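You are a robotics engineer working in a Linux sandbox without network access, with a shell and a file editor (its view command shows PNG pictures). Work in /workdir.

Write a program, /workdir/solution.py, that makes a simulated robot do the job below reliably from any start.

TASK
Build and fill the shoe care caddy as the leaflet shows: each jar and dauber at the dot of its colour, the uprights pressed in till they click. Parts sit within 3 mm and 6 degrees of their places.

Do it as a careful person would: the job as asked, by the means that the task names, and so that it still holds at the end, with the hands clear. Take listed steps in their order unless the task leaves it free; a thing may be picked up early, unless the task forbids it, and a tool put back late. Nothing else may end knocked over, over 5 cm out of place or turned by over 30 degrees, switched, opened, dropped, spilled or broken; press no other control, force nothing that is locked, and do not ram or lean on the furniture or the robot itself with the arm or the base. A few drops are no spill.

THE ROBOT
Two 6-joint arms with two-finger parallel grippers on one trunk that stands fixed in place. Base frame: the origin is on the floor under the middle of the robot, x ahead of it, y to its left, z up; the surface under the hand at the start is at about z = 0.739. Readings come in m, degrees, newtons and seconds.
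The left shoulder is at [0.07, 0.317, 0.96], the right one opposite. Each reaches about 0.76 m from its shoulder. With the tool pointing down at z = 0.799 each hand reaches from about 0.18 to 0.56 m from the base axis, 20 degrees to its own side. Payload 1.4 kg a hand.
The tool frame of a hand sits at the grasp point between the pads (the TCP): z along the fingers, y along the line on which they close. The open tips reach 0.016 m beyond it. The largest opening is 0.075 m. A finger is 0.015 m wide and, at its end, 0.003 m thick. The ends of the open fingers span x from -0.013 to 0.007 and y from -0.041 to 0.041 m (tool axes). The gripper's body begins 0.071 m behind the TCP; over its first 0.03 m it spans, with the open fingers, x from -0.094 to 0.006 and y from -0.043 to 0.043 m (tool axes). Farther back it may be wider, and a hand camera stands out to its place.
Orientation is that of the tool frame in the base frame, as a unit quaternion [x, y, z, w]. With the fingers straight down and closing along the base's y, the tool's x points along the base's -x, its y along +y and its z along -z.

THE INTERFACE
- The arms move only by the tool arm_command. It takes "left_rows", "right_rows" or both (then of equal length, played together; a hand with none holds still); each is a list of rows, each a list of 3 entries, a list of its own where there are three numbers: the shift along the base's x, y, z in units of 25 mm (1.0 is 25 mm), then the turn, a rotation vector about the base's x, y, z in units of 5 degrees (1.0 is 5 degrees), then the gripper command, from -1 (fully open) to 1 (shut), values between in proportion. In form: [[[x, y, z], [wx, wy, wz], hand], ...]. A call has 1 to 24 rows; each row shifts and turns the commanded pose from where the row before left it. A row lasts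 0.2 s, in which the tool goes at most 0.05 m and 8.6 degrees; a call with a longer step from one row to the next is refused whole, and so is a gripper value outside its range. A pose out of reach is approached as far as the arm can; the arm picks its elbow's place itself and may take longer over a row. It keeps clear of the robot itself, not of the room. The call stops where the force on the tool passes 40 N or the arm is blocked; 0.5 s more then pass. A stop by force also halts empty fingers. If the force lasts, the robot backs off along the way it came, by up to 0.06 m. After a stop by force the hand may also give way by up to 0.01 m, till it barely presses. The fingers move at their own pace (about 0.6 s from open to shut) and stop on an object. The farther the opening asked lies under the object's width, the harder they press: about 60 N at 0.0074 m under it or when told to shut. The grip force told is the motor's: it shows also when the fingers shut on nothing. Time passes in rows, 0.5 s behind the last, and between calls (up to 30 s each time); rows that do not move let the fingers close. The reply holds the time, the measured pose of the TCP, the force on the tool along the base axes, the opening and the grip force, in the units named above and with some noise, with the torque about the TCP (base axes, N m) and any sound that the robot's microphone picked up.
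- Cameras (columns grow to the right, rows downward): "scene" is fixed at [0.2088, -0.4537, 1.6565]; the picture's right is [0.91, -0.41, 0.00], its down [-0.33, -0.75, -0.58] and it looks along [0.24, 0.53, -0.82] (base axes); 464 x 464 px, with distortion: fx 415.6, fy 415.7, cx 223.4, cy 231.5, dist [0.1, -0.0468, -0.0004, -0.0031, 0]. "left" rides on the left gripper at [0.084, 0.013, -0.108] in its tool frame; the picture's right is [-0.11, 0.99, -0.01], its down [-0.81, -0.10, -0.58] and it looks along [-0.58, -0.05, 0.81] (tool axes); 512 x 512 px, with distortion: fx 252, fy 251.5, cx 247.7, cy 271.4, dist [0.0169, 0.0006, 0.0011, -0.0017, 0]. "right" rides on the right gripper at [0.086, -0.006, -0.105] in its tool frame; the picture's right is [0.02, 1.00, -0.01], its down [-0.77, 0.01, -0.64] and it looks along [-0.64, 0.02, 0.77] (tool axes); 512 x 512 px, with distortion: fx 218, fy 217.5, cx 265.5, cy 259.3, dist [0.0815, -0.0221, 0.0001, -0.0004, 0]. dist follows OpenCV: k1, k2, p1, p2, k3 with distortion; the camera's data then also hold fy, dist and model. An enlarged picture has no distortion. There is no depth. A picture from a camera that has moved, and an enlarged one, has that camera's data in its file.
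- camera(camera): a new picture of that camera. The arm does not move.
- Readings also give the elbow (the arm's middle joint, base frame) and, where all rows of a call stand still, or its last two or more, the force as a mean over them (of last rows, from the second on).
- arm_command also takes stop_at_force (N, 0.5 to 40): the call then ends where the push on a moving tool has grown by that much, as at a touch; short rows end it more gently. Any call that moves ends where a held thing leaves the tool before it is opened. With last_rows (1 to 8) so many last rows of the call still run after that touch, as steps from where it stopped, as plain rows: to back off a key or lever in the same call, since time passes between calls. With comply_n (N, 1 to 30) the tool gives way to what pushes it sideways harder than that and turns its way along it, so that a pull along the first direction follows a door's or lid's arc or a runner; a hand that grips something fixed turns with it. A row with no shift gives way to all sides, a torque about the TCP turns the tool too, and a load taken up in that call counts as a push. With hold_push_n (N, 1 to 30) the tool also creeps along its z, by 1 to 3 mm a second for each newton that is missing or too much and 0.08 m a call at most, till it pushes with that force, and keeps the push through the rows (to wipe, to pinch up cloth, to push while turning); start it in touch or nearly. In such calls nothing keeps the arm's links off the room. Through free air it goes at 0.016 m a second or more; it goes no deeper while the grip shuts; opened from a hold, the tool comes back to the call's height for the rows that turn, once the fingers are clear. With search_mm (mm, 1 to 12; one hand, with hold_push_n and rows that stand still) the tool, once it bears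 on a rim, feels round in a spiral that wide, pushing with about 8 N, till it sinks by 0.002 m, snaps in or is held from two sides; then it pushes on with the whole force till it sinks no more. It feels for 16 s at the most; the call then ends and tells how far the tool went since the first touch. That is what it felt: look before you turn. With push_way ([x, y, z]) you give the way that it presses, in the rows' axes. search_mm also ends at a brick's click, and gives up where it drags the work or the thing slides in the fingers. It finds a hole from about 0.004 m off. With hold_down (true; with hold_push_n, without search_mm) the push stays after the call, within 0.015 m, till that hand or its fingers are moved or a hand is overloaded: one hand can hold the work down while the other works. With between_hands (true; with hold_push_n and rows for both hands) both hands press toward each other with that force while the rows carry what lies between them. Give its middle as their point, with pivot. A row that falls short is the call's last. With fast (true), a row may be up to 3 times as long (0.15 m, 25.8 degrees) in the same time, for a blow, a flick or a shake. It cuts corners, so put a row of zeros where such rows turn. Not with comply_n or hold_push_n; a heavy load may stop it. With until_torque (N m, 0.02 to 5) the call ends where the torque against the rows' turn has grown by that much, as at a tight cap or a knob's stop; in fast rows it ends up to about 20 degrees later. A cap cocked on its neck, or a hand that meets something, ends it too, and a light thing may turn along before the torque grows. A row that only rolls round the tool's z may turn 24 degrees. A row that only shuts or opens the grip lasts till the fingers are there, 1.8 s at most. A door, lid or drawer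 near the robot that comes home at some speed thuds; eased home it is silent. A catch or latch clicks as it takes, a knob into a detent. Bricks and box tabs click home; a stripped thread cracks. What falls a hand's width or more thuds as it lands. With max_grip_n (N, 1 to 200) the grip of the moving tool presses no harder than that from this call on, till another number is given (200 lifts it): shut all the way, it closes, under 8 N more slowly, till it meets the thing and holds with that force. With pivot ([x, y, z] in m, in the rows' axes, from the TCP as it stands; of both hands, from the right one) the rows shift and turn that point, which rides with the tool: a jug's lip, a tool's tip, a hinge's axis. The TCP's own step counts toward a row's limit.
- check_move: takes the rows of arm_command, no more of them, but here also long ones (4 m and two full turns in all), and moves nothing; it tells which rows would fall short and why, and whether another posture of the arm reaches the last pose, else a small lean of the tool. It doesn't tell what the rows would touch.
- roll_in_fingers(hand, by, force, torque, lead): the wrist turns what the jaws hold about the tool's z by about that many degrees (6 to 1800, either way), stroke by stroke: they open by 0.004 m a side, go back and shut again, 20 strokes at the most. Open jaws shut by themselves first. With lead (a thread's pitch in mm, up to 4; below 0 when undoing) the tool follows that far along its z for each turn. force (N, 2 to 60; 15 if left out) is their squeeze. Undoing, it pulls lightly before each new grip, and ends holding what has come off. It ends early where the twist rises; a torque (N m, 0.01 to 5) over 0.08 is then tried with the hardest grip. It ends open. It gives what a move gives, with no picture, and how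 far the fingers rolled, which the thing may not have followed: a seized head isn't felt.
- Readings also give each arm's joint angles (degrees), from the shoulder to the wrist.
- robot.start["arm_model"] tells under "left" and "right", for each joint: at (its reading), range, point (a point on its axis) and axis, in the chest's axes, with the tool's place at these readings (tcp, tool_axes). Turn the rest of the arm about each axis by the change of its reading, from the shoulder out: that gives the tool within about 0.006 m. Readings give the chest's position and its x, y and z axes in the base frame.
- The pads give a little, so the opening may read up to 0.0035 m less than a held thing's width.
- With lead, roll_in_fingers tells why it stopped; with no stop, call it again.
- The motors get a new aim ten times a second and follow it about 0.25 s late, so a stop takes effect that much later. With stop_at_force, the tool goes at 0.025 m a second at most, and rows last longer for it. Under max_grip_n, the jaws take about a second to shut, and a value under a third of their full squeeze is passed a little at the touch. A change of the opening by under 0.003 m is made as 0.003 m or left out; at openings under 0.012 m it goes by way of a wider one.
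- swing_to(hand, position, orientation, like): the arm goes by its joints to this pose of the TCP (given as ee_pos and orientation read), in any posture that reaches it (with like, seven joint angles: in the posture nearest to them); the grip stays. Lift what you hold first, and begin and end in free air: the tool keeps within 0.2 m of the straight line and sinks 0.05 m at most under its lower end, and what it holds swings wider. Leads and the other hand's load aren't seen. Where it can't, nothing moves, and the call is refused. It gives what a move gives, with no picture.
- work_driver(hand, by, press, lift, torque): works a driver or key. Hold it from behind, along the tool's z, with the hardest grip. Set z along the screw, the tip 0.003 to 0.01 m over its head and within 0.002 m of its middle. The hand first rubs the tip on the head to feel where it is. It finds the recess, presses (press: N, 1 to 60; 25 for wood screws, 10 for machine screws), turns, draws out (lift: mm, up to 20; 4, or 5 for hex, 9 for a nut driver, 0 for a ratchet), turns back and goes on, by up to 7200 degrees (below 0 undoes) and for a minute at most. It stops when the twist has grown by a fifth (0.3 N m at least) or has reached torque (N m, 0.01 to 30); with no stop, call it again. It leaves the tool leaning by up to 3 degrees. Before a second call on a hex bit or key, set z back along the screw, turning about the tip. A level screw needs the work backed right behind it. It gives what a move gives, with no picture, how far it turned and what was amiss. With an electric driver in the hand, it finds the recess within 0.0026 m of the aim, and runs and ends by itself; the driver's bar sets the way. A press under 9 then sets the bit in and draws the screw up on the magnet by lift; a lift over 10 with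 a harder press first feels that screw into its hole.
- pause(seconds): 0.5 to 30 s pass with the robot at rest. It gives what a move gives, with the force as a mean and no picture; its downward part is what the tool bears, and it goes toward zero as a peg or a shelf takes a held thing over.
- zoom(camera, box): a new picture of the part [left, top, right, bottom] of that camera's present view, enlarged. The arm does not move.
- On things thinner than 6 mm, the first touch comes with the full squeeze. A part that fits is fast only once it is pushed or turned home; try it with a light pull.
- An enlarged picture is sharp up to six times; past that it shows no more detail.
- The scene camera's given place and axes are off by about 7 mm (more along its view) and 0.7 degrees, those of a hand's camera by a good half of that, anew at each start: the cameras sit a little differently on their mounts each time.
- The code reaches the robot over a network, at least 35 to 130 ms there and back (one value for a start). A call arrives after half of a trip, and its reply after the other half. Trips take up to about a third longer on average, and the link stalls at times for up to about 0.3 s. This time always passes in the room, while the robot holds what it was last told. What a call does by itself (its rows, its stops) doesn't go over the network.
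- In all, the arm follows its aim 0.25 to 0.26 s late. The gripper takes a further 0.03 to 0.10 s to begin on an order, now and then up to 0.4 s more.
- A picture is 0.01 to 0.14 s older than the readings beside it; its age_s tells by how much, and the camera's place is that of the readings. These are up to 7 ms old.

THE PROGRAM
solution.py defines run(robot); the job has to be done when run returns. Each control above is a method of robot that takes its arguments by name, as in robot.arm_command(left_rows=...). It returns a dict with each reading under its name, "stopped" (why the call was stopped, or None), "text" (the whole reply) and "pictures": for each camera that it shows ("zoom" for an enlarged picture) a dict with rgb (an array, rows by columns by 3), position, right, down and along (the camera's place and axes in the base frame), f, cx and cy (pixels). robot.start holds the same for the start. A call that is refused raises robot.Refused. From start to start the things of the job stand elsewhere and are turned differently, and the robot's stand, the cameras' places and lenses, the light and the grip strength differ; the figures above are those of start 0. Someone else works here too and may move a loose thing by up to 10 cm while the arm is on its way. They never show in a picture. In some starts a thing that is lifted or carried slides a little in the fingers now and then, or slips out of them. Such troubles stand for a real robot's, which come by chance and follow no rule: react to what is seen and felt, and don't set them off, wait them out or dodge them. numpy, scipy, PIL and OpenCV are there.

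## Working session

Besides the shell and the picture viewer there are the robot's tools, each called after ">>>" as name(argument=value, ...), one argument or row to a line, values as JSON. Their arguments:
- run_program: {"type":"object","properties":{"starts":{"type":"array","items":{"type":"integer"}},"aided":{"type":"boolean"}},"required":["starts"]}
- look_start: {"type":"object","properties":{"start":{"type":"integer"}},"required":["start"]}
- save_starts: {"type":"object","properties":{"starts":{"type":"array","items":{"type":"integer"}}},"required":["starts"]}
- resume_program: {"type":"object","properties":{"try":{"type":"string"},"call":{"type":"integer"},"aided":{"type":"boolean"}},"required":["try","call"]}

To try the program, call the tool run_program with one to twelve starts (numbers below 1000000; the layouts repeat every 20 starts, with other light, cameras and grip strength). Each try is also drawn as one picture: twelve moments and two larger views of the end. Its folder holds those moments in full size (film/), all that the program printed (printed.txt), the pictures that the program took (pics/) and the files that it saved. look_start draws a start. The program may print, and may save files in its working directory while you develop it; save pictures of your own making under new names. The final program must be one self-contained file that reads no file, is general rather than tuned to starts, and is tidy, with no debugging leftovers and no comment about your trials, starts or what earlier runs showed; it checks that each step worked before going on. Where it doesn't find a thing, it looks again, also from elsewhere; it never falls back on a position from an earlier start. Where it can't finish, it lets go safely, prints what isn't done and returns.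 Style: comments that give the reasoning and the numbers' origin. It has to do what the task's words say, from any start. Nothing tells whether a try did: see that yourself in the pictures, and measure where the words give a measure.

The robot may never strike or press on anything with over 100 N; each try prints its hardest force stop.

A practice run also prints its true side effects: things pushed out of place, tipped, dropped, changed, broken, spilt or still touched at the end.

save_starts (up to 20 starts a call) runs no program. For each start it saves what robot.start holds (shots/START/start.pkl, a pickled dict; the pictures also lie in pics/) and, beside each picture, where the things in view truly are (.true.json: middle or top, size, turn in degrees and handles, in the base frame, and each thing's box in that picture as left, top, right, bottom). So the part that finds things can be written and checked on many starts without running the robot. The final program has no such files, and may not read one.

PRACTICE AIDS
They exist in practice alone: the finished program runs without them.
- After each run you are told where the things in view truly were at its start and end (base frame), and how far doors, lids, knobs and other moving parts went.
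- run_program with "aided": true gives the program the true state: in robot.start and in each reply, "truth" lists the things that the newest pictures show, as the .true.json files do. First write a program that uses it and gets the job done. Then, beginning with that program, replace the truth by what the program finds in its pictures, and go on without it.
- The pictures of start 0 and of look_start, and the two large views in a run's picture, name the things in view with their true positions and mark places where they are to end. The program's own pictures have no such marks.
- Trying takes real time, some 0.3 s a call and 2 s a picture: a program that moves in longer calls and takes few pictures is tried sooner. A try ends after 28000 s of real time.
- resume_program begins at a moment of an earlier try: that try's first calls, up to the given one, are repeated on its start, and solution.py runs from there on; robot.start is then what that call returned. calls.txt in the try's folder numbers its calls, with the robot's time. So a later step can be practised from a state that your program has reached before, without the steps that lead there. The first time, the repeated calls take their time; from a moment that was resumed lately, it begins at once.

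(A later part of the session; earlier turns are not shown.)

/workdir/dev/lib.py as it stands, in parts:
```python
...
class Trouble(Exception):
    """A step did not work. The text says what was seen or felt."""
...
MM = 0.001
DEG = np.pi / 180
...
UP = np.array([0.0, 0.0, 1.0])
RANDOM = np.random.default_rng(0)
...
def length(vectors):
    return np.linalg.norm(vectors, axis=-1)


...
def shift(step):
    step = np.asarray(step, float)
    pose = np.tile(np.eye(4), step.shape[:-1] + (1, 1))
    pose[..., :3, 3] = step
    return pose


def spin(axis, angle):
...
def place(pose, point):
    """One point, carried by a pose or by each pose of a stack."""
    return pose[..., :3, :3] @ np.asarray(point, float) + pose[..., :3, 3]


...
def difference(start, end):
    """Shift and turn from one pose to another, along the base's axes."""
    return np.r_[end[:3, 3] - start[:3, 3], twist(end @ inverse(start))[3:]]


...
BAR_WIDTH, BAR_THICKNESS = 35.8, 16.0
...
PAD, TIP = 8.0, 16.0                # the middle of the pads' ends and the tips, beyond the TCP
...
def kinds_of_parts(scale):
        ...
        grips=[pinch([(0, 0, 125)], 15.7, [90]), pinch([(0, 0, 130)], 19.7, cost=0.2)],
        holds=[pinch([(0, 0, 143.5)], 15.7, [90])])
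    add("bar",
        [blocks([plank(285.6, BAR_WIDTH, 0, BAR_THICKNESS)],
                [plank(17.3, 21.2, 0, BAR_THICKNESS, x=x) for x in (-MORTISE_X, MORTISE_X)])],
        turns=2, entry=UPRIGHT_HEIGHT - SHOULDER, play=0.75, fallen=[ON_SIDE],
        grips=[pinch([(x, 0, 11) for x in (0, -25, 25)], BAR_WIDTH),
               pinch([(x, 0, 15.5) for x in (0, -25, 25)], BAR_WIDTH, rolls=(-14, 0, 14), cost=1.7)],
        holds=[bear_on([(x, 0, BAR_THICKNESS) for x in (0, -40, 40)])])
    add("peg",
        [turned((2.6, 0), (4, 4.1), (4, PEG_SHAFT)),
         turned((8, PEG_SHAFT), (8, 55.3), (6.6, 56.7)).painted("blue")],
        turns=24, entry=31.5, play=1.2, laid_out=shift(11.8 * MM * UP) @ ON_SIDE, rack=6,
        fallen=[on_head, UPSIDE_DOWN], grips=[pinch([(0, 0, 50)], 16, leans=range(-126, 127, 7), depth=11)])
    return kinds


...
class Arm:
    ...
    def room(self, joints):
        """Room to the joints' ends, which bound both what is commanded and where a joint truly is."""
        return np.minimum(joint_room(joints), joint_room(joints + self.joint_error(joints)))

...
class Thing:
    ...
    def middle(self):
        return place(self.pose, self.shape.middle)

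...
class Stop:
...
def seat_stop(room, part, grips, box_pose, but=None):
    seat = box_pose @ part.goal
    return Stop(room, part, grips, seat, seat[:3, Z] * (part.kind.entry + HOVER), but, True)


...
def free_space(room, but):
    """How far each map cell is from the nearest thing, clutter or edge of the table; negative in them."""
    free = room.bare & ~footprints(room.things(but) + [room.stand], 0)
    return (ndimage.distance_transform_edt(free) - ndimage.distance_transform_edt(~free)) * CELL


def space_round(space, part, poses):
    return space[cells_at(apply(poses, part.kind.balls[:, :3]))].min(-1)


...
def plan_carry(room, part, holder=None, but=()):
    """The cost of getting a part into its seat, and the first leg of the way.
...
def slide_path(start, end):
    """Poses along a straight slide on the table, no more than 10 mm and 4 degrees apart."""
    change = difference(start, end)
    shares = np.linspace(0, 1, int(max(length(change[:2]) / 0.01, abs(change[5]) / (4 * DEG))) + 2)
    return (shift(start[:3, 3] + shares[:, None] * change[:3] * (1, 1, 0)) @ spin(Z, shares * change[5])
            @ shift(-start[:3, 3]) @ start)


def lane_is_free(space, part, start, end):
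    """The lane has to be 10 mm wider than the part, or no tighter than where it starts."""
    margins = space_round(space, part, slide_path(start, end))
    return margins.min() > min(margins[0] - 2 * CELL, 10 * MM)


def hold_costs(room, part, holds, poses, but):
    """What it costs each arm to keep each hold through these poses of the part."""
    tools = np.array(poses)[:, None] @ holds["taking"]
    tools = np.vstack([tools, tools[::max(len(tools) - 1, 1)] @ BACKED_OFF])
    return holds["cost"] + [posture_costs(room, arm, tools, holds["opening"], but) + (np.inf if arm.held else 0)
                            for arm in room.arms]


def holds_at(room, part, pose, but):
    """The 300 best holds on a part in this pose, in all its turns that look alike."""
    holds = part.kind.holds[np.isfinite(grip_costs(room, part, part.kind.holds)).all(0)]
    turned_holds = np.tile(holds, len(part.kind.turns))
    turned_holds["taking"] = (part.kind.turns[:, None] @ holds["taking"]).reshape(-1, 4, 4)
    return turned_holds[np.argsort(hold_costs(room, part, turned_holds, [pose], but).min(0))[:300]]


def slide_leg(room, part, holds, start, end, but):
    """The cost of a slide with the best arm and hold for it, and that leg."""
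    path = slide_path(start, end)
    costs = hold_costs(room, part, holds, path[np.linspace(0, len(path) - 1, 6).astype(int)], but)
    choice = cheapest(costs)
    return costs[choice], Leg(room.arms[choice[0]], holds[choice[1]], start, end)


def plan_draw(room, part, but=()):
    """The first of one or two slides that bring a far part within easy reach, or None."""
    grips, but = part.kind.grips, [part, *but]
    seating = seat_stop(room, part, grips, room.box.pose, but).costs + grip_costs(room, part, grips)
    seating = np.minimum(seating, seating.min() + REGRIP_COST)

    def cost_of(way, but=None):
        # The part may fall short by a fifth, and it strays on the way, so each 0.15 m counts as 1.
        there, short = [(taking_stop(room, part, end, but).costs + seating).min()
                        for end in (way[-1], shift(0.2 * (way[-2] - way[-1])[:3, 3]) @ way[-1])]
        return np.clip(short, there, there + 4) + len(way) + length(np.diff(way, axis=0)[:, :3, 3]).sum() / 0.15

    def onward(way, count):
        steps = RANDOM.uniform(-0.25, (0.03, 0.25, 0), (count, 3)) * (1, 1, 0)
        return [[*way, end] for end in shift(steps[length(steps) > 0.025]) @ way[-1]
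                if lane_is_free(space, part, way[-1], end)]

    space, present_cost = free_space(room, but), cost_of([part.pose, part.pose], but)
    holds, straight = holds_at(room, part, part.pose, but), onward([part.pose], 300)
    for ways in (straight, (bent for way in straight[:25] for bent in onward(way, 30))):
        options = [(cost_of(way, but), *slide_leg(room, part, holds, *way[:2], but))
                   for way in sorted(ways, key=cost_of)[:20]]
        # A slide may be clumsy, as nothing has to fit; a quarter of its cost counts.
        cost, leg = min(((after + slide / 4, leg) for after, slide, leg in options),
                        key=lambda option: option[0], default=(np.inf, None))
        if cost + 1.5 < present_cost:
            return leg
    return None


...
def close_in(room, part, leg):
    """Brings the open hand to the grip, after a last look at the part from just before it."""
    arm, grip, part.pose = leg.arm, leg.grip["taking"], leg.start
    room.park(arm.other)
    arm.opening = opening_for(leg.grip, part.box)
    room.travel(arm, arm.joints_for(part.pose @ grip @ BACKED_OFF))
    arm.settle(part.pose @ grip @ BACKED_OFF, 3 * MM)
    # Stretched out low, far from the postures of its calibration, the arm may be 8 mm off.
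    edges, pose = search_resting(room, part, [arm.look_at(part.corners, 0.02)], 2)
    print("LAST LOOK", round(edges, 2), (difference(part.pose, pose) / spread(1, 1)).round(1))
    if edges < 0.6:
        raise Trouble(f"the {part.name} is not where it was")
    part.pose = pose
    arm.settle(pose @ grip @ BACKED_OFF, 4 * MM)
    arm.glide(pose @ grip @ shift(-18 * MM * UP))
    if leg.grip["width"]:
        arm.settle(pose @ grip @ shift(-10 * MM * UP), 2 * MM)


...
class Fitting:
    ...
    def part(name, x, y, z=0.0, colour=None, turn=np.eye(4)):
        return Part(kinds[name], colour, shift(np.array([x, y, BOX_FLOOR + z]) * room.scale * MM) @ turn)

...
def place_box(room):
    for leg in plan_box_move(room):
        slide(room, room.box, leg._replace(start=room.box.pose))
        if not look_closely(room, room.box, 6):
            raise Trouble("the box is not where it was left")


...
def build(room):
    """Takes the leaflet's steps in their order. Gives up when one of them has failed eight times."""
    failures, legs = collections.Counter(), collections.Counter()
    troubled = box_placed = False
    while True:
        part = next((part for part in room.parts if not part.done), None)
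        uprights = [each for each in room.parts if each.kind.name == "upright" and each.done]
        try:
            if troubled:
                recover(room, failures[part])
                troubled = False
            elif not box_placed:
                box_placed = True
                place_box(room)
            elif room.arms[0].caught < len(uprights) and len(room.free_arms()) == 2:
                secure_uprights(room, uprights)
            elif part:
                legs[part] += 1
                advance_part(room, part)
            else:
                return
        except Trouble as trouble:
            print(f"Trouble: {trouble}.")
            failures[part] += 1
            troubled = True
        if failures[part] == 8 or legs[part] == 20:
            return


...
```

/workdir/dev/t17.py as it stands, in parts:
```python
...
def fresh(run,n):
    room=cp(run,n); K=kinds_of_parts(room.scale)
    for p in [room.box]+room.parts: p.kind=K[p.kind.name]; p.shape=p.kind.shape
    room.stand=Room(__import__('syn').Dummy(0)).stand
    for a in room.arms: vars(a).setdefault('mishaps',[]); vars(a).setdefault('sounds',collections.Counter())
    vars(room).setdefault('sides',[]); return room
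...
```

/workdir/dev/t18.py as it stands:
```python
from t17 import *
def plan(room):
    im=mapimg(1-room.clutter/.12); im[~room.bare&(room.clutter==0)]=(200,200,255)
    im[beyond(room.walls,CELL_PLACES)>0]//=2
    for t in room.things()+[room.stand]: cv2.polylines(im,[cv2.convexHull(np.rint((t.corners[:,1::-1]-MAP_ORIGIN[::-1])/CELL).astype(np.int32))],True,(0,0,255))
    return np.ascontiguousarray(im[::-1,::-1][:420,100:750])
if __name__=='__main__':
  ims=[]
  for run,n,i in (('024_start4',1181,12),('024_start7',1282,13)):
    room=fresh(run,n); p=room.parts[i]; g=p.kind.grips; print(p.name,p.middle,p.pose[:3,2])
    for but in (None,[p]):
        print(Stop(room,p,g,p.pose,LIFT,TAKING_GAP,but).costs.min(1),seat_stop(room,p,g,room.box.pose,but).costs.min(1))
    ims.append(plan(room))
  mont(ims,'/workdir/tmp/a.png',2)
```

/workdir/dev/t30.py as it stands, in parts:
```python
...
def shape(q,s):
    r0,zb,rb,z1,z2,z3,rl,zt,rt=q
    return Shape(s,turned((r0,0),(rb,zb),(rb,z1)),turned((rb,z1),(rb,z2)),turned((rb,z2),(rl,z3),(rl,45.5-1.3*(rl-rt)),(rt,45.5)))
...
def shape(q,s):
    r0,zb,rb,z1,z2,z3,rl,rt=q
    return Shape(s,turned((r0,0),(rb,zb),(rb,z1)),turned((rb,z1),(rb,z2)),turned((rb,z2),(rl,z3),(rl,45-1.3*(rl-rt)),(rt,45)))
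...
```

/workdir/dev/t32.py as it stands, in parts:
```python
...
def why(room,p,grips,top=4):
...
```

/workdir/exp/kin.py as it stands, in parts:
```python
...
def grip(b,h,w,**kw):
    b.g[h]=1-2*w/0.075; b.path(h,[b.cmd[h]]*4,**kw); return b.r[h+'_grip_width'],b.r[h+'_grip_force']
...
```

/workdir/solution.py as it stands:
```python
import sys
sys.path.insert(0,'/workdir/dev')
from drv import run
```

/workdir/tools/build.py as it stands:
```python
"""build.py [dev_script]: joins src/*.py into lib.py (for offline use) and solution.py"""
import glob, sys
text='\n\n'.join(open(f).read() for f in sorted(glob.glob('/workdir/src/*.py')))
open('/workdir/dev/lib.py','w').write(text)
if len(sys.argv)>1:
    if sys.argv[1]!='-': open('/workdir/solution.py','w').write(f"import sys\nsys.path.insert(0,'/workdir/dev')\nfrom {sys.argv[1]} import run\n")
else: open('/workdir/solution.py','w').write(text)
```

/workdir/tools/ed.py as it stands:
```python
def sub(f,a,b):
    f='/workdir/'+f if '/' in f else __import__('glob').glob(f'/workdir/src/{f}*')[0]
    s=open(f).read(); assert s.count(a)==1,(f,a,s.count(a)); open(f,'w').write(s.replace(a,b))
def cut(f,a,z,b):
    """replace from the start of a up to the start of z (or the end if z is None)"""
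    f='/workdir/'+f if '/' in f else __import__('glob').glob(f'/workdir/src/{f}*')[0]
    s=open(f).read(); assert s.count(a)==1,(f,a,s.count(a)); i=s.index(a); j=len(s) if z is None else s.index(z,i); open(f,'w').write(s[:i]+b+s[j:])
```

```bash
cd /workdir/dev && cat > t40.py <<'E'
from t32 import *
run=sys.argv[1]; room=fresh(run,int(sys.argv[2])); p=[p for p in room.parts if not p.done][0]
print(p.name,p.middle); why(room,p,p.kind.grips,2); why(room,p,p.kind.holds,3)
but=[p]; print('seat',seat_stop(room,p,p.kind.grips,room.box.pose,but).costs.min(1))
h=holds_at(room,p,p.pose,but); print('hold',hold_costs(room,p,h,[p.pose],but).min(1))
space=free_space(room,but); print('space',space_round(space,p,p.pose))
cv2.imwrite('/workdir/tmp/a.png',cv2.resize(plan(room),None,fx=1.2,fy=1.2))
E
python t40.py 032_start24 989
```

```text
bar [0.71 0.12 0.74]
bar left wall,things,clutter [139.23  17.85  15.88] lean 36 [-20.  84. -63.  38.  -8.  95.]
bar left wall,things,clutter [134.13  24.98  15.83] lean 36 [-15.  77. -49.  31. -11.  99.]
bar left wall,things,clutter [132.32  21.41  15.83] lean 36 [ -12.   77.  -49.   31.    5. -103.]
bar right wall,things,clutter [202.22   1.81   7.87] lean 53 [ 26.  87. -53.  -0.   8. 111.]
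bar right wall,things,clutter [195.66   2.66  -1.78] lean 56 [ 24.  90. -58.  -1.  16. 110.]
bar right wall,things,clutter [164.43  -6.64  13.44] lean 65 [ 25.  88. -53.  -7.  40. -90.]
seat [0.78 0.44]
hold [1.28 5.49]
space 0.064
```

View /workdir/tmp/a.png

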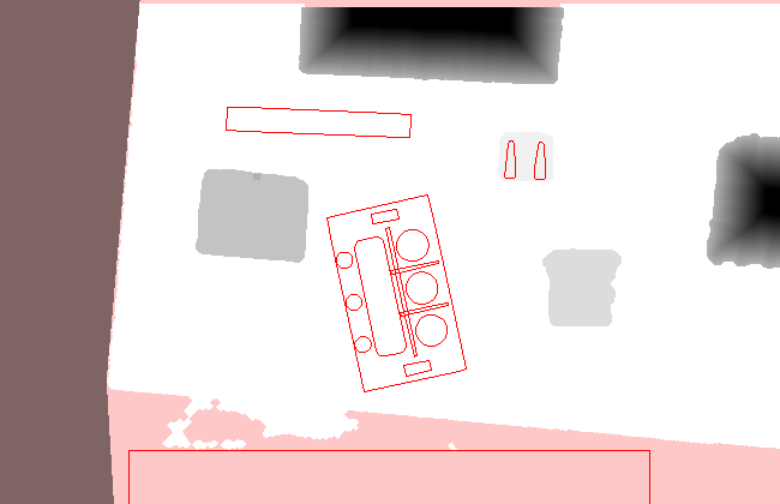

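```bash
cd /workdir && cat > tmp/e.py <<'E'
import sys; sys.path.insert(0,'tools')
from ed import *
sub('65','''def slide_leg(room, part, holds, start, end, but):
    """The cost of a slide with the best arm and hold for it, and that leg."""
    path = slide_path(start, end)
    costs = hold_costs(room, part, holds, path[np.linspace(0, len(path) - 1, 6).astype(int)], but)
''','''def tips_on(pose, holds):
    return (pose @ holds["taking"] @ shift(TIP * MM * UP))[..., :3, 3]


def trailing_turn(part, pose, tips, steps):
    """How far a long part swings round, like a trailer, when fingertips on its top draw it along.

    Friction against turning acts, on average, a quarter of its length from its middle.
    """
    levers = (tips - place(pose, part.shape.middle)) * (1, 1, 0)
    rate = length(levers) / (length(levers) ** 2 + (part.shape.size[X] / 4) ** 2)
    angle = np.arctan2(np.cross(levers, steps)[..., Z], (levers * steps).sum(-1))
    return angle - 2 * np.arctan(np.tan(angle / 2) * np.exp(-rate * length(steps)))


def slide_leg(room, part, holds, start, end, but):
    """The cost of a slide with the best arm and hold for it, and that leg."""
    path, tips = slide_path(start, end), tips_on(start, holds)
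    costs = hold_costs(room, part, holds, path[np.linspace(0, len(path) - 1, 6).astype(int)], but)
    strays = trailing_turn(part, start, tips, tips_on(end, holds) - tips) - difference(start, end)[5]
    costs[:, (holds["width"] == 0) & (np.abs(strays) > 3 * DEG)] = np.inf
''')
sub('65','''        steps = RANDOM.uniform(-0.25, (0.03, 0.25, 0), (count, 3)) * (1, 1, 0)
        return [[*way, end] for end in shift(steps[length(steps) > 0.025]) @ way[-1]
                if lane_is_free(space, part, way[-1], end)]
''','''        steps = RANDOM.uniform(-0.25, (0.03, 0.25, 0), (count, 3)) * RANDOM.uniform(0.4, 1, (count, 1)) * (1, 1, 0)
        chosen = RANDOM.choice(holds, count)
        tips = tips_on(way[-1], chosen)
        turns = np.where(chosen["width"] > 0, RANDOM.normal(size=count) * 20 * DEG,
                         trailing_turn(part, way[-1], tips, steps))
        ends = shift(tips + steps) @ spin(Z, turns) @ shift(-tips) @ way[-1]
        return [[*way, end] for end in ends[length(steps) > 0.025] if lane_is_free(space, part, way[-1], end)]
''')
sub('65','onward([part.pose], 300)','onward([part.pose], 500)')
sub('65','''    """The 300 best holds on a part in this pose, in all its turns that look alike."""''','''    """The 400 best holds on a part in this pose, in all its turns that look alike."""''')
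sub('65','.min(0))[:300]]','.min(0))[:400]]')
sub('25','''        holds=[bear_on([(x, 0, BAR_THICKNESS) for x in (0, -40, 40)])])''','''        holds=[bear_on([(0, 0, BAR_THICKNESS)]), bear_on([(80, 0, BAR_THICKNESS)], cost=0.5)])''')
sub('70','''    if edges < 0.6:
        raise Trouble(f"the {part.name} is not where it was")
    part.pose = pose
''','''    moved = length((pose - part.pose)[:3, 3])
    if edges > 0.6:
        part.pose = pose
    if edges <= 0.6 or moved > 15 * MM:
        raise Trouble(f"the {part.name} is not where it was")
''')
sub('80','''                box_placed = True
                place_box(room)
''','''                # The job can be done where the box stands, so two tries at moving it are enough.
                box_placed = failures[part] > 0
                place_box(room)
                box_placed = True
''')
E
python tmp/e.py; python tools/build.py drv; cd dev; cat > t41.py <<'E'
from t32 import *
for a in sys.argv[1:]:
    run,n=a.split(':'); room=fresh(run,int(n)); p=[p for p in room.parts if not p.done][0]
    for k in range(2):
        t=time.time(); d=plan_draw(room,p); old=p.pose
        if d: p.pose=d.end; c=plan_carry(room,p)[0]; p.pose=old
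        print(run,p.name,d and (d.arm.name,round(d.grip['cost'],1),difference(d.start,d.end)[[0,1,5]]/(MM,MM,DEG),round(c,1)),round(time.time()-t))
E
python t41.py 032_start24:989 032_start21:931 032_start30:915 032_start39:867 032_start27:906 031_start34:988 032_start23:586 031_start32:630 031_start34:576
```

```text
Traceback (most recent call last):
  File "/workdir/dev/t41.py", line 5, in <module>
    t=time.time(); d=plan_draw(room,p); old=p.pose
                     ~~~~~~~~~^^^^^^^^
  File "/workdir/dev/lib.py", line 1988, in plan_draw
    holds, straight = holds_at(room, part, part.pose, but), onward([part.pose], 500)
                                                            ~~~~~~^^^^^^^^^^^^^^^^^^
  File "/workdir/dev/lib.py", line 1980, in onward
    chosen = RANDOM.choice(holds, count)
                           ^^^^^
NameError: cannot access free variable 'holds' where it is not associated with a value in enclosing scope
```

```bash
cd /workdir && cat src/60_find.py
```

```text
# ------------------------------------------------------------------------------------------------
# Finding the parts: colour tells where one may be, and its edges prove it and place it.
# ------------------------------------------------------------------------------------------------
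# Typical looks, lit and shaded, taken from pictures: tint (red, blue) and log brightness, each less
# the table's in the same picture, which takes out the light's and the camera's cast.
LOOKS = {"table": [(0, 0, 0), (0, 0, -0.5)],
         "pale": [(0.14, 0.07, 0.2), (0.13, 0.05, -0.3)],
         "black": [(0.12, 0.08, -1.25), (0.13, 0, -2.2)],
         "wood": [(0.35, -0.2, 0.25), (0.46, -0.33, 0), (0.47, -0.42, -0.4), (0.48, -0.53, -1)],
         "dark wood": [(0.33, 0, -0.35), (0.42, -0.12, -0.6), (0.35, -0.15, -1.1)],
         "brown": [(0.58, -0.24, -0.1), (0.66, -0.42, -0.4), (0.65, -0.25, -0.9)],
         "red": [(1, 0.1, -0.2), (1.35, 0.25, -0.1), (1.5, 0.25, -0.8)],
         "blue": [(-0.3, 0.5, -0.4)]}
PAINTS = list(LOOKS)
UNSEEN = 0
# The right shape in the right place matches to 0.8 and more, a wrong one to 0.6 at most.
FOUND = 0.7
# Tall things hide others, and a small one could be seen in a piece of a large one.
SEARCH_ORDER = ("upright", "bar", "brush", "jar", "dauber", "long divider", "short divider", "peg")
CELL_PLACES = MAP_ORIGIN + CELL * np.moveaxis(np.indices(MAP_CELLS), 0, -1)


def learn_table_colour(room, views):
    """Each camera's colour for the table, from a circle round the box, most of which is bare."""
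    points = circle(room.box.pose[:3, 3], room.box.shape.radius + 0.02)
    for arm in room.arms:
        colours = np.vstack([view.colours_at(points)[view.shows(points)]
                             for view in views if view.arm is arm])
        arm.table_tint = np.median(tint(colours), 0)
        arm.table_light = np.median(colours.max(1))


def paint_labels(room, view):
    """For every second pixel, a bit for each paint that it may have; the robot is blanked out."""
    rgb = view.rgb[::2, ::2]
    tints, light = tint(rgb) - view.arm.table_tint, rgb.max(-1) + np.float32(4)
    bare = length(tints) < 0.08
    usual = np.percentile(light[bare], 60) if bare.mean() > 0.05 else view.arm.table_light
    # Shade changes the brightness about five times as much as the tint.
    features = np.dstack([tints, 0.2 * np.log(light / usual)])
    misses = np.array([np.min([length(features - np.float32(look) * np.float32((1, 1, 0.2)))
                               for look in looks], 0) for looks in LOOKS.values()])
    # Woods differ among themselves as much as from the brown cream, so a near second counts too.
    slack = np.reshape([0.12 * (paint in ("wood", "brown")) for paint in PAINTS], (-1, 1, 1))
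    labels = np.packbits(misses <= misses.min(0) + slack, axis=0, bitorder="little")[0]
    coarse = np.arange(3, view.size, 8)
    blocked = ~in_sight(view.pose[:3, 3], view.on_level(grid(coarse, coarse), room.table + 0.02),
                        view.balls, [room.stand])
    blocked = ndimage.binary_dilation(blocked.reshape(len(coarse), -1).T, iterations=2)
    labels[cv2.resize(blocked.astype(np.uint8), labels.shape) > 0] = UNSEEN
    return labels


def onto_map(view, picture, height, interpolation):
    """A picture from this view, of any size, as it falls on the map cells at this height."""
    plane = np.array([(0, CELL, 0, 0), (CELL, 0, 0, 0), (*MAP_ORIGIN, height, 1)]).T
    local = (inverse(view.pose) @ plane)[:3]
    lens = np.array([(view.focal, 0, view.centre[0]), (0, view.focal, view.centre[1]),
                     (0, 0, view.size / len(picture))])
    cells = cv2.warpPerspective(picture, lens @ local, MAP_CELLS[::-1], borderValue=UNSEEN,
                                flags=interpolation | cv2.WARP_INVERSE_MAP)
    rows, columns = np.ogrid[:MAP_CELLS[0], :MAP_CELLS[1]]
    cells[local[Z, 0] * columns < -local[Z, 1] * rows - local[Z, 2]] = UNSEEN   # behind the camera
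    return cells


class Overview:
    """Views laid over each other on level planes. They agree where a surface lies in the plane."""

    def __init__(self, room, views):
        self.room, self.views = room, list(views)
        for view in views:
            if view.labels is None:
                view.labels = paint_labels(room, view)

    def layer(self, view, height, hiding):
        """The view's labels on the map cells at this height, but for those behind the given things."""
        layer = onto_map(view, view.labels, height, cv2.INTER_NEAREST)
        eye = view.pose[:3, 3]
        for corners in (apply(thing.pose, solid) for thing in hiding for solid in thing.shape.solids):
            if height < corners[:, Z].max() < eye[Z] - 0.01:
                stretch = (eye[Z] - height) / (eye[Z] - np.maximum(corners[:, 2:], height))
                fill_cells(layer, eye + stretch * (corners - eye), UNSEEN)
        return layer

    def share(self, paint, heights, hiding, if_unseen):
        """For each map cell, the share of the views that see this paint there at all these heights."""
        layers = np.array([[self.layer(view, height, hiding) for height in heights] for view in self.views])
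        return (((layers >> PAINTS.index(paint) & 1).all(1).sum(0, np.float32) + 0.5 * if_unseen)
                / ((layers != UNSEEN).all(1).sum(0, np.float32) + 0.5))

    def edges_on_table(self):
        """The places and normals of the edges at the table's height; others blur in the mean."""
        slopes, count = np.zeros((2, *MAP_CELLS, 3), np.float32), np.full((*MAP_CELLS, 1), 0.5)
        for view in self.views:
            shown = self.layer(view, self.room.table, self.room.things()) != UNSEEN
            shown = cv2.erode(shown.astype(np.uint8), np.ones((9, 9)))[..., None]
            top = onto_map(view, np.log(view.rgb + np.float32(8)), self.room.table, cv2.INTER_LINEAR)
            for slope, order in zip(slopes, ((0, 1), (1, 0))):
                slope += shown * cv2.Sobel(top, -1, *order, ksize=5)
            count += shown
        # This filter gives 48 for a step of 1, so the thresholds are contrasts of 4 and 8 per cent.
        edges = cv2.Canny(*(100 * slopes[::-1] / count).astype(np.int16), 4 * 48, 8 * 48, L2gradient=True) > 0
        slopes = slopes[:, edges]
        strongest = np.hypot(*slopes).argmax(1)
        return CELL_PLACES[edges], unit(slopes[:, np.arange(len(strongest)), strongest].T)

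    def guesses(self, part, rest, count):
        """The likeliest poses for a part resting this way, with a score of up to 1 for each."""
        shape = part.shape
        rest = shift(place(rest, shape.middle) * (-1, -1, 0) + self.room.table * UP) @ rest
        reach = np.arange(-int(shape.radius / CELL) - 6, int(shape.radius / CELL) + 7) * CELL
        plan = grid(reach, reach)

        def inside(height, paint=None):
            points = apply(inverse(rest), np.c_[plan, np.full(len(plan), height)])
            chosen = [paint in (None, each) for each in shape.paints]
            return (shape.distances(points)[:, chosen] < 0).any(1)

        # Cut each piece a little under its top: its paint should fill the cut and end at its rim.
        # On that plane its sides smear towards the camera, and on a lower one away from it, so what
        # both planes have in common is the cut alone.
        floor = self.room.table + part.kind.rack * part.racked
        spans = [np.maximum(apply(rest, solid)[:, Z], floor) for solid in shape.solids]
        hiding, cuts = self.room.things([part]), []
        for paint, top, bottom in {(paint, round(z.max(), 3), round(z.min(), 3))
                                   for paint, z in zip(shape.paints, spans) if paint}:
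            high = max(top - 4 * MM, (top + bottom) / 2)
            cut = inside(high, paint)
            if (cut & ~inside(high + 8 * MM)).sum() > 0.25 * cut.sum():
                away = ndimage.distance_transform_edt(~cut.reshape(len(reach), -1)).ravel() * CELL
                share = self.share(part.colour if paint == "cream" else paint,
                                   (high, max(bottom + top - high, high - 20 * MM)), hiding, 0.35)
                cuts.append((share, plan[cut], plan[(away > 4 * MM) & (away < 10 * MM)]))

        # Only places that put the largest cut's middle on the right paint are scored.
        share, cut, _ = max(cuts, key=lambda each: len(each[1]))
        stride = 1 if len(cut) < 400 else 2
        likely = (ndimage.maximum_filter(share, 3) > 0.4) & ~footprints(hiding, 0)
        places = CELL_PLACES[::stride, ::stride][likely[::stride, ::stride]]
        places = places[beyond(self.room.table_edges, places) < 0.05]
        alike = len(part.kind.turns) if abs(rest[Z, Z]) > 0.99 else 1
        yaws = np.arange(0, 2 * np.pi / alike, min(4 * MM / shape.radius, 10 * DEG))
        found = []
        for turn in spin(Z, yaws[:1] if alike > 2 else yaws):
            middles = places - turn[:2, :2] @ cut.mean(0)
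            scores = np.mean([sign * 2 * plane[cells_at(middles[:, None] + probes[::len(probes) // 40 + 1]
                                                        @ turn[:2, :2].T)].mean(1)
                              for plane, *both in cuts for sign, probes in zip((1, -1), both)], 0)
            for _ in range(count if len(scores) else 0):
                best = np.argmax(scores)
                found.append((scores[best], shift((*middles[best], 0)) @ turn @ rest))
                scores[length(middles - middles[best]) < 0.02] = 0
        guesses = []
        for score, pose in sorted(found, key=lambda guess: -guess[0]):
            if score > 0.15 and all(length(place(pose - other, shape.middle)) > 0.02 for _, other in guesses):
                guesses.append((score, pose))
        return guesses[:count]


def best_views(views, points, hiding, count):
    """The views that show the points largest, from sides as different as may be."""
    rays = np.array([view.pose[:3, 3] for view in views]) - points.mean(0)
    worth = np.array([view.shows(points, hiding).mean() ** 2 * view.focal for view in views]) / length(rays)
    chosen = []
    while len(chosen) < count and worth.max() > 0:
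        best = np.argmax(worth)
        chosen.append(views[best])
        worth *= np.minimum(length(unit(rays) - unit(rays[best])) / 0.4 + 0.05, 1)
        worth[best] = 0
    return chosen


def fit_resting(room, part, views, millimetres, tries):
    """Fits a resting part that is about so far off its pose. Returns the match and the pose.

    From one view, the pose is such that the part lies right for that view's hand, errors and all.
    """
    hiding = room.things(but=[part]) + [room.stand]
    views = best_views(views, apply(part.pose, part.kind.balls[:, :3]), hiding, 5)
    if not views:
        return 0, part.pose
    # Parts in a rack have a little play, and a round part shows no turn about its own axis.
    loose = 1.5 if part.kind.rack else 0.3
    reach = length((part.corners - part.middle)[:, :2]).max()
    yaw = 0.1 if len(part.kind.turns) > 2 and abs(part.pose[Z, Z]) > 0.9 else millimetres * MM / reach / DEG
    link = Link(part.pose, spread((millimetres, millimetres, loose), (loose, loose, yaw)), shift(part.middle))
    cameras = [Link(view.pose, CAMERA_SPREAD) for view in views]

    def fit_once(tolerance):
        sights = [Sight(view, part.shape, camera, [link], hiding, room.table + part.kind.rack * part.racked + MM)
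                  for view, camera in zip(views, cameras)]
        fit(sights, tolerance, 0.5 * MM)
        return match(sights)

    best_of(tries, link, [link, *cameras], lambda: fit_once(np.clip(millimetres / 2, 3, 10) * MM), 0.85)
    if any(twin.kind is part.kind and length(place(link.pose, part.shape.middle) - twin.middle) < 6 * MM
           for twin in room.things(but=[part])):
        return 0, part.pose         # that is another part, which is known already
    return fit_once(MM), (views[0].pose @ inverse(cameras[0].pose) @ link.pose if len(views) == 1 else link.pose)


def search_resting(room, part, views, millimetres):
    """Like fit_resting, but it tries farther off as well unless the match is a good one."""
    fits = []
    for reach in (millimetres, 2 * millimetres + 3):
        if not any(edges > FOUND + 0.08 for edges, _ in fits):
            fits.append(fit_resting(room, part, views, reach, min(3 * reach, 60)))
    return max(fits, key=lambda each: each[0])


def fit_table_edge(room, views, start, end):
    """The match and the ends of the straight edge that runs near these two points on the table."""
    along = end - start
    pose = shift((*(start + end) / 2, room.table)) @ spin(Z, np.arctan2(along[Y], along[X]))
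    shape = Shape(1, Piece([-UP[None]], [np.outer((-0.5, 0.5, 0, 0), (length(along) / MM, 0, 0))]))
    link, hiding = Link(pose, spread((0.01, 10, 0.01), (0.01, 0.01, 1))), room.things() + [room.stand]
    sights = [Sight(view, shape, Link(view.pose, CAMERA_SPREAD / 3), [link], hiding)
              for view in best_views(views, apply(pose, shape.points[::20]), hiding, 6)]

    def fit_once():
        fit(sights, 6 * MM, MM)
        return match(sights)

    return best_of(16, link, [link], fit_once) if sights else 0, apply(link.pose, shape.points[[0, -1]])[:, :2]


def table_ends(room, overview):
    """Where the table may end to the left and the right, by edges alone: a wall may have its colour."""
    places, normals = overview.edges_on_table()
    middle = room.box.middle[:2]

    def edge_lengths(way):
        """How much edge runs square to this way, at each distance from the box."""
        distances = (places[np.abs(normals @ way) > np.cos(12 * DEG)] - middle) @ way
        return np.convolve(np.histogram(distances, np.arange(0, 1, CELL))[0], np.ones(4), "same") * CELL

    # The front edge is the longest between box and robot; the ends are the last ones square to it.
    front = max(spin(Z, np.arange(125, 235, 0.25) * DEG)[:, :2, X], key=lambda way: edge_lengths(way).max())
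    for side in (-1, 1):
        outward = side * front[::-1] * (1, -1)
        for distance in np.flatnonzero(edge_lengths(outward) > 0.2)[-1:]:
            corner = middle + CELL * (distance * outward + edge_lengths(front).argmax() * front)
            yield [corner - 0.65 * front, corner][::side]


def find_walls(room, overview):
    """Walls stand at the table's edges, so the arms keep above the table and the robot's stand."""
    # A wall may look green in spots; only wide patches that most views agree on count as table.
    share = overview.share("table", [room.table], room.things(), room.bare)
    patches, _ = ndimage.label(ndimage.binary_opening(share > 0.6, iterations=5))
    sure = (patches > 0) & (np.bincount(patches.ravel())[patches] * CELL ** 2 > 0.01)
    top = ConvexHull(CELL_PLACES[sure | footprints(room.things(), 15 * MM)])
    # Colour gives the outline only to 15 mm, and jars stand that near a wall, so long sides are fitted.
    outline = cv2.approxPolyDP(top.points[top.vertices].astype(np.float32), 0.015, True)[:, 0]
    # Things hide much of the table's ends, and these have shown as long edges already.
    for enough, guesses in ((0.52, table_ends(room, overview)), (FOUND, zip(outline, np.roll(outline, -1, 0)))):
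        for start, end in guesses:
            # The side that the robot stands at has no wall. Elsewhere a slit of 5 to 8 mm shows.
            if length(end - start) > 0.25 and line_through(start, end)[2] < -0.3:
                edges, ends = fit_table_edge(room, overview.views, start, end)
                if edges > enough:
                    room.sides.append((edges, ends + 5 * MM * line_through(*ends)[:2]))
    # Of all fits of one side the best counts, unless a part lies beyond it.
    middles, points, sides = np.array([thing.middle for thing in room.things()]), [top.points, FREE_AT_FIRST], []
    for _, ends in sorted(room.sides, key=lambda side: -side[0]):
        line = line_through(*ends)
        if all(line[:2] @ side[:2] < 0.7 for side in sides) and beyond(line[None], middles).max() < 0:
            points.append(ends)
            sides.append(line)
    room.table_edges = np.vstack([top.equations, *sides])
    room.walls = np.vstack([ConvexHull(np.vstack(points)).equations, *sides])


def footprints(things, margin):
    """The map cells that lie under these things or within the margin of them."""
    outside = np.ones(MAP_CELLS, np.uint8)
    for thing in things:
        fill_cells(outside, thing.corners, 0)
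    return cv2.distanceTransform(outside, cv2.DIST_L2, 5) <= margin / CELL


def map_clutter(room, overview):
    """Whatever is neither bare table nor a part of the kit is in the way."""
    racked = [part for part in room.things() if part.racked and part.kind.rack]
    bare = ndimage.binary_opening(overview.share("table", [room.table], room.things(), room.bare) > 0.2, iterations=2)
    bare = ndimage.binary_closing(bare | footprints(room.things(racked), 15 * MM), iterations=3)
    # No view reaches the table right behind a part; a patch that ends there is taken to be bare.
    patches, _ = ndimage.label(~bare)
    away = ~footprints(room.things(racked), 0.07) | footprints(racked, 0)
    room.bare = (bare | ~np.isin(patches, patches[away])) & (beyond(room.walls, CELL_PLACES) < 0)
    # Heights are not seen. Rods and boards lie under 35 mm; a wide patch may be the standing leaflet.
    heights = np.minimum(35 * MM + ndimage.distance_transform_edt(~room.bare) * CELL, TALLEST)
    for part in sorted(racked, key=lambda part: part.kind.rack):
        room.racks[footprints([part], 45 * MM)] = part.kind.rack
    cluttered = ~room.bare & (beyond(room.table_edges, CELL_PLACES) < -15 * MM)
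    room.clutter = ndimage.maximum_filter(np.where(room.racks, room.racks, heights) * cluttered, 5)


def close_views(room, part, count=2):
    """Enlarged views of a part from different sides."""
    arm = min(room.free_arms(), key=lambda arm: length(part.middle - arm.shoulder))
    room.park(arm.other)
    points, views = apply(part.pose, part.kind.balls[:, :3]), []
    for _ in range(count):
        go_and_view(room, arm, points, [part], [view.pose[:3, 3] for view in views])
        views.append(arm.look_at(points, 0.03))
    return views


def slot_evidence(room, part, views):
    """Above zero if a short divider's slot shows at the end where its pose has it, else below.

    Through the slot one sees the rack or the table, unlike the wood on both sides of it.
    """
    evidence = 0.0
    for view in views:
        face = np.sign(place(inverse(part.pose), view.pose[:3, 3])[X]) * DIVIDER_THICKNESS / 2
        spots = grid([face], SHORT_SLOT_Y + np.array([-5.8, -1.7, 0, 1.7, 5.8]), (11.5, 12.3, 13.1))
        ends = [apply(part.pose, spots * (1, end, 1) * room.scale * MM) for end in (1, -1)]
        if view.shows(np.vstack(ends), room.things([part])).all():
            for sign, points in zip((1, -1), ends):
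                colours = np.log(view.colours_at(points) + 8).reshape(5, 3, 3).mean(1)
                evidence += sign * length(colours[1:4, None] - colours[[0, 4]]).min(1).mean()
    return evidence


def look_closely(room, part, millimetres, other_views=()):
    """Whether the part rests within about that distance of its pose, which is then corrected."""
    views = close_views(room, part)
    edges, pose = search_resting(room, part, [*views, *other_views], millimetres)
    print("CLOSE", part.name, round(edges, 2), (difference(part.pose, pose) / spread(1, 1)).round()[[0, 1, 5]])
    if edges > FOUND:
        part.pose = pose
        if part.kind.name == "short divider" and not part.done and slot_evidence(room, part, views) < 0:
            part.pose = pose @ spin(Z, np.pi)
    return edges > FOUND


def find_part(room, overview, part, rests):
    """Whether a close look bears out one of the places that the overview suggests for the part."""
    candidates = []
    for rest in rests:
        part.racked = rest is part.kind.rests[0]
        # Colour does not tell how a standing upright is turned, nor which way round the box is.
        unclear = {"upright": range(0, 180, 30), "box": (0, 180)} if rest[Z, Z] > 0.9 else {}
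        turns = spin(Z, np.radians(unclear.get(part.kind.name, [0])))
        for colour, guess in overview.guesses(part, rest, 4):
            fits = []
            for part.pose in guess @ turns:
                fits.append(fit_resting(room, part, overview.views, 3, 1 + 2 // len(turns)))
            edges, pose = max(fits, key=lambda each: each[0])
            # The kit is laid out round its box; far things are more likely to be something else.
            candidates.append((colour + edges - 0.5 * length(part.middle - room.box.middle), pose, part.racked))
    for _, part.pose, part.racked in sorted(candidates, key=lambda candidate: -candidate[0])[:3]:
        with contextlib.suppress(Trouble):
            if look_closely(room, part, 3, overview.views):
                return True
    return False


def is_there(room, overview, part):
    edges, pose = fit_resting(room, part, overview.views, 3, 3)
    if edges > FOUND:
        part.pose = pose
    return edges > FOUND or look_closely(room, part, 6)


def take_stock(room, views):
    """Checks where everything is, finds what is not there, and maps the free table."""
    overview, box_pose = Overview(room, views), room.box.pose
    find_walls(room, overview)
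    if not (is_there(room, overview, room.box) or find_part(room, overview, room.box, room.box.kind.rests)):
        room.box.pose = box_pose
        raise Trouble("the box is not to be found")
    for part in room.things(but=[room.box]):
        if not is_there(room, overview, part):
            part.box, part.pose, part.done = None, None, False
    for rests in (slice(1), slice(None)):       # first as they were laid out, then fallen over too
        for part in sorted(room.parts, key=lambda part: SEARCH_ORDER.index(part.kind.name)):
            if part.pose is None and not find_part(room, overview, part, part.kind.rests[rests]):
                part.pose = None
    find_walls(room, overview)
    map_clutter(room, overview)


def look_everywhere(room, views, count):
    """Surveys the table and takes stock; from more places if a part is still missing."""
    for _ in range(2):
        take_stock(room, survey(room, views, count))
        if all(part.pose is not None for part in room.parts):
            break
```

```bash
cd /workdir && cat > tmp/e.py <<'E'
import sys; sys.path.insert(0,'tools')
from ed import *
sub('65','''    holds, straight = holds_at(room, part, part.pose, but), onward([part.pose], 500)
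''','''    holds = holds_at(room, part, part.pose, but)
    straight = onward([part.pose], 500)
''')
E
python tmp/e.py; python tools/build.py drv; cd dev; python t41.py 032_start24:989 032_start21:931 032_start30:915 032_start39:867 032_start27:906 031_start34:988 032_start23:586 031_start32:630 031_start34:576
```

```text
032_start24 bar ('left', np.float64(0.5), array([-22.57,   1.02, -18.47]), np.float64(inf)) 6
032_start24 bar ('left', np.float64(0.5), array([-17.88, -41.05,  18.6 ]), np.float64(inf)) 5
032_start21 bar ('left', np.float64(0.5), array([-85.67,   1.89, -54.51]), np.float64(2.7)) 6
032_start21 bar ('left', np.float64(0.5), array([-71.8 ,   8.79, -51.19]), np.float64(2.9)) 6
032_start30 bar ('left', np.float64(0.0), array([-33.52,  51.5 ,  -0.  ]), np.float64(2.6)) 8
032_start30 bar ('left', np.float64(0.0), array([-33.31,  33.46,   0.  ]), np.float64(2.6)) 8
032_start39 bar ('left', np.float64(0.0), array([-39.8 ,  -9.37,   0.01]), np.float64(1.9)) 9
032_start39 bar ('left', np.float64(0.0), array([-34.26,  -2.62,   0.  ]), np.float64(2.0)) 9
032_start27 bar None 17
032_start27 bar None 18
031_start34 bar ('right', np.float64(0.0), array([-106.57,  -51.7 ,   -0.  ]), np.float64(2.6)) 9
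031_start34 bar ('right', np.float64(0.5), array([-101.8 ,  -46.78,  -46.35]), np.float64(2.7)) 8
032_start23 red jar ('left', np.float64(2.4), array([-178.34,   15.  ,   -3.98]), np.float64(2.1)) 6
032_start23 red jar ('left', np.float64(2.4), array([-185.13,   42.77,    5.88]), np.float64(2.1)) 6
031_start32 red jar None 13
031_start32 red jar None 14
031_start34 red jar ('left', np.float64(2.2), array([-50.97,  13.35,  -1.58]), np.float64(inf)) 10
031_start34 red jar ('left', np.float64(0.2), array([-32.79,  -5.95,  14.49]), np.float64(5.0)) 6
```

```bash
cd /workdir/dev; cat > t41.py <<'E'
from t32 import *
for a in sys.argv[1:]:
    run,n=a.split(':'); room=fresh(run,int(n)); p=[p for p in room.parts if not p.done][0]; old=p.pose
    for k in range(4):
        p.pose=old; print(run,p.name,end=' ')
        for j in range(5):
            c=plan_carry(room,p)[0]; print('c%.1f'%c,end=' ')
            if c<4 or not (d:=plan_draw(room,p)): break
            p.pose=d.end; print(d.arm.name[0],(difference(d.start,d.end)[[0,1,5]]/(MM,MM,DEG)).round(),end=' ')
        print()
E
python t41.py 032_start24:989 031_start34:576
```

```text
032_start24 bar cinf l [-23.   1. -18.] cinf l [-33. -94.   1.] c5.9 
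032_start24 bar cinf l [ -21. -107.    0.] cinf r [-34. -30. -22.] c5.2 
032_start24 bar cinf l [  7. -43.   0.] cinf l [-27. -40.   0.] cinf r [-37. -41. -22.] c5.2 
032_start24 bar cinf 
031_start34 red jar cinf l [ 20. -26.   4.] c2.3 
031_start34 red jar cinf l [  9. -26.  20.] c2.2 
031_start34 red jar cinf l [-46.  12.  -2.] cinf 
031_start34 red jar cinf l [ 26. -32.  26.] c2.2 
```

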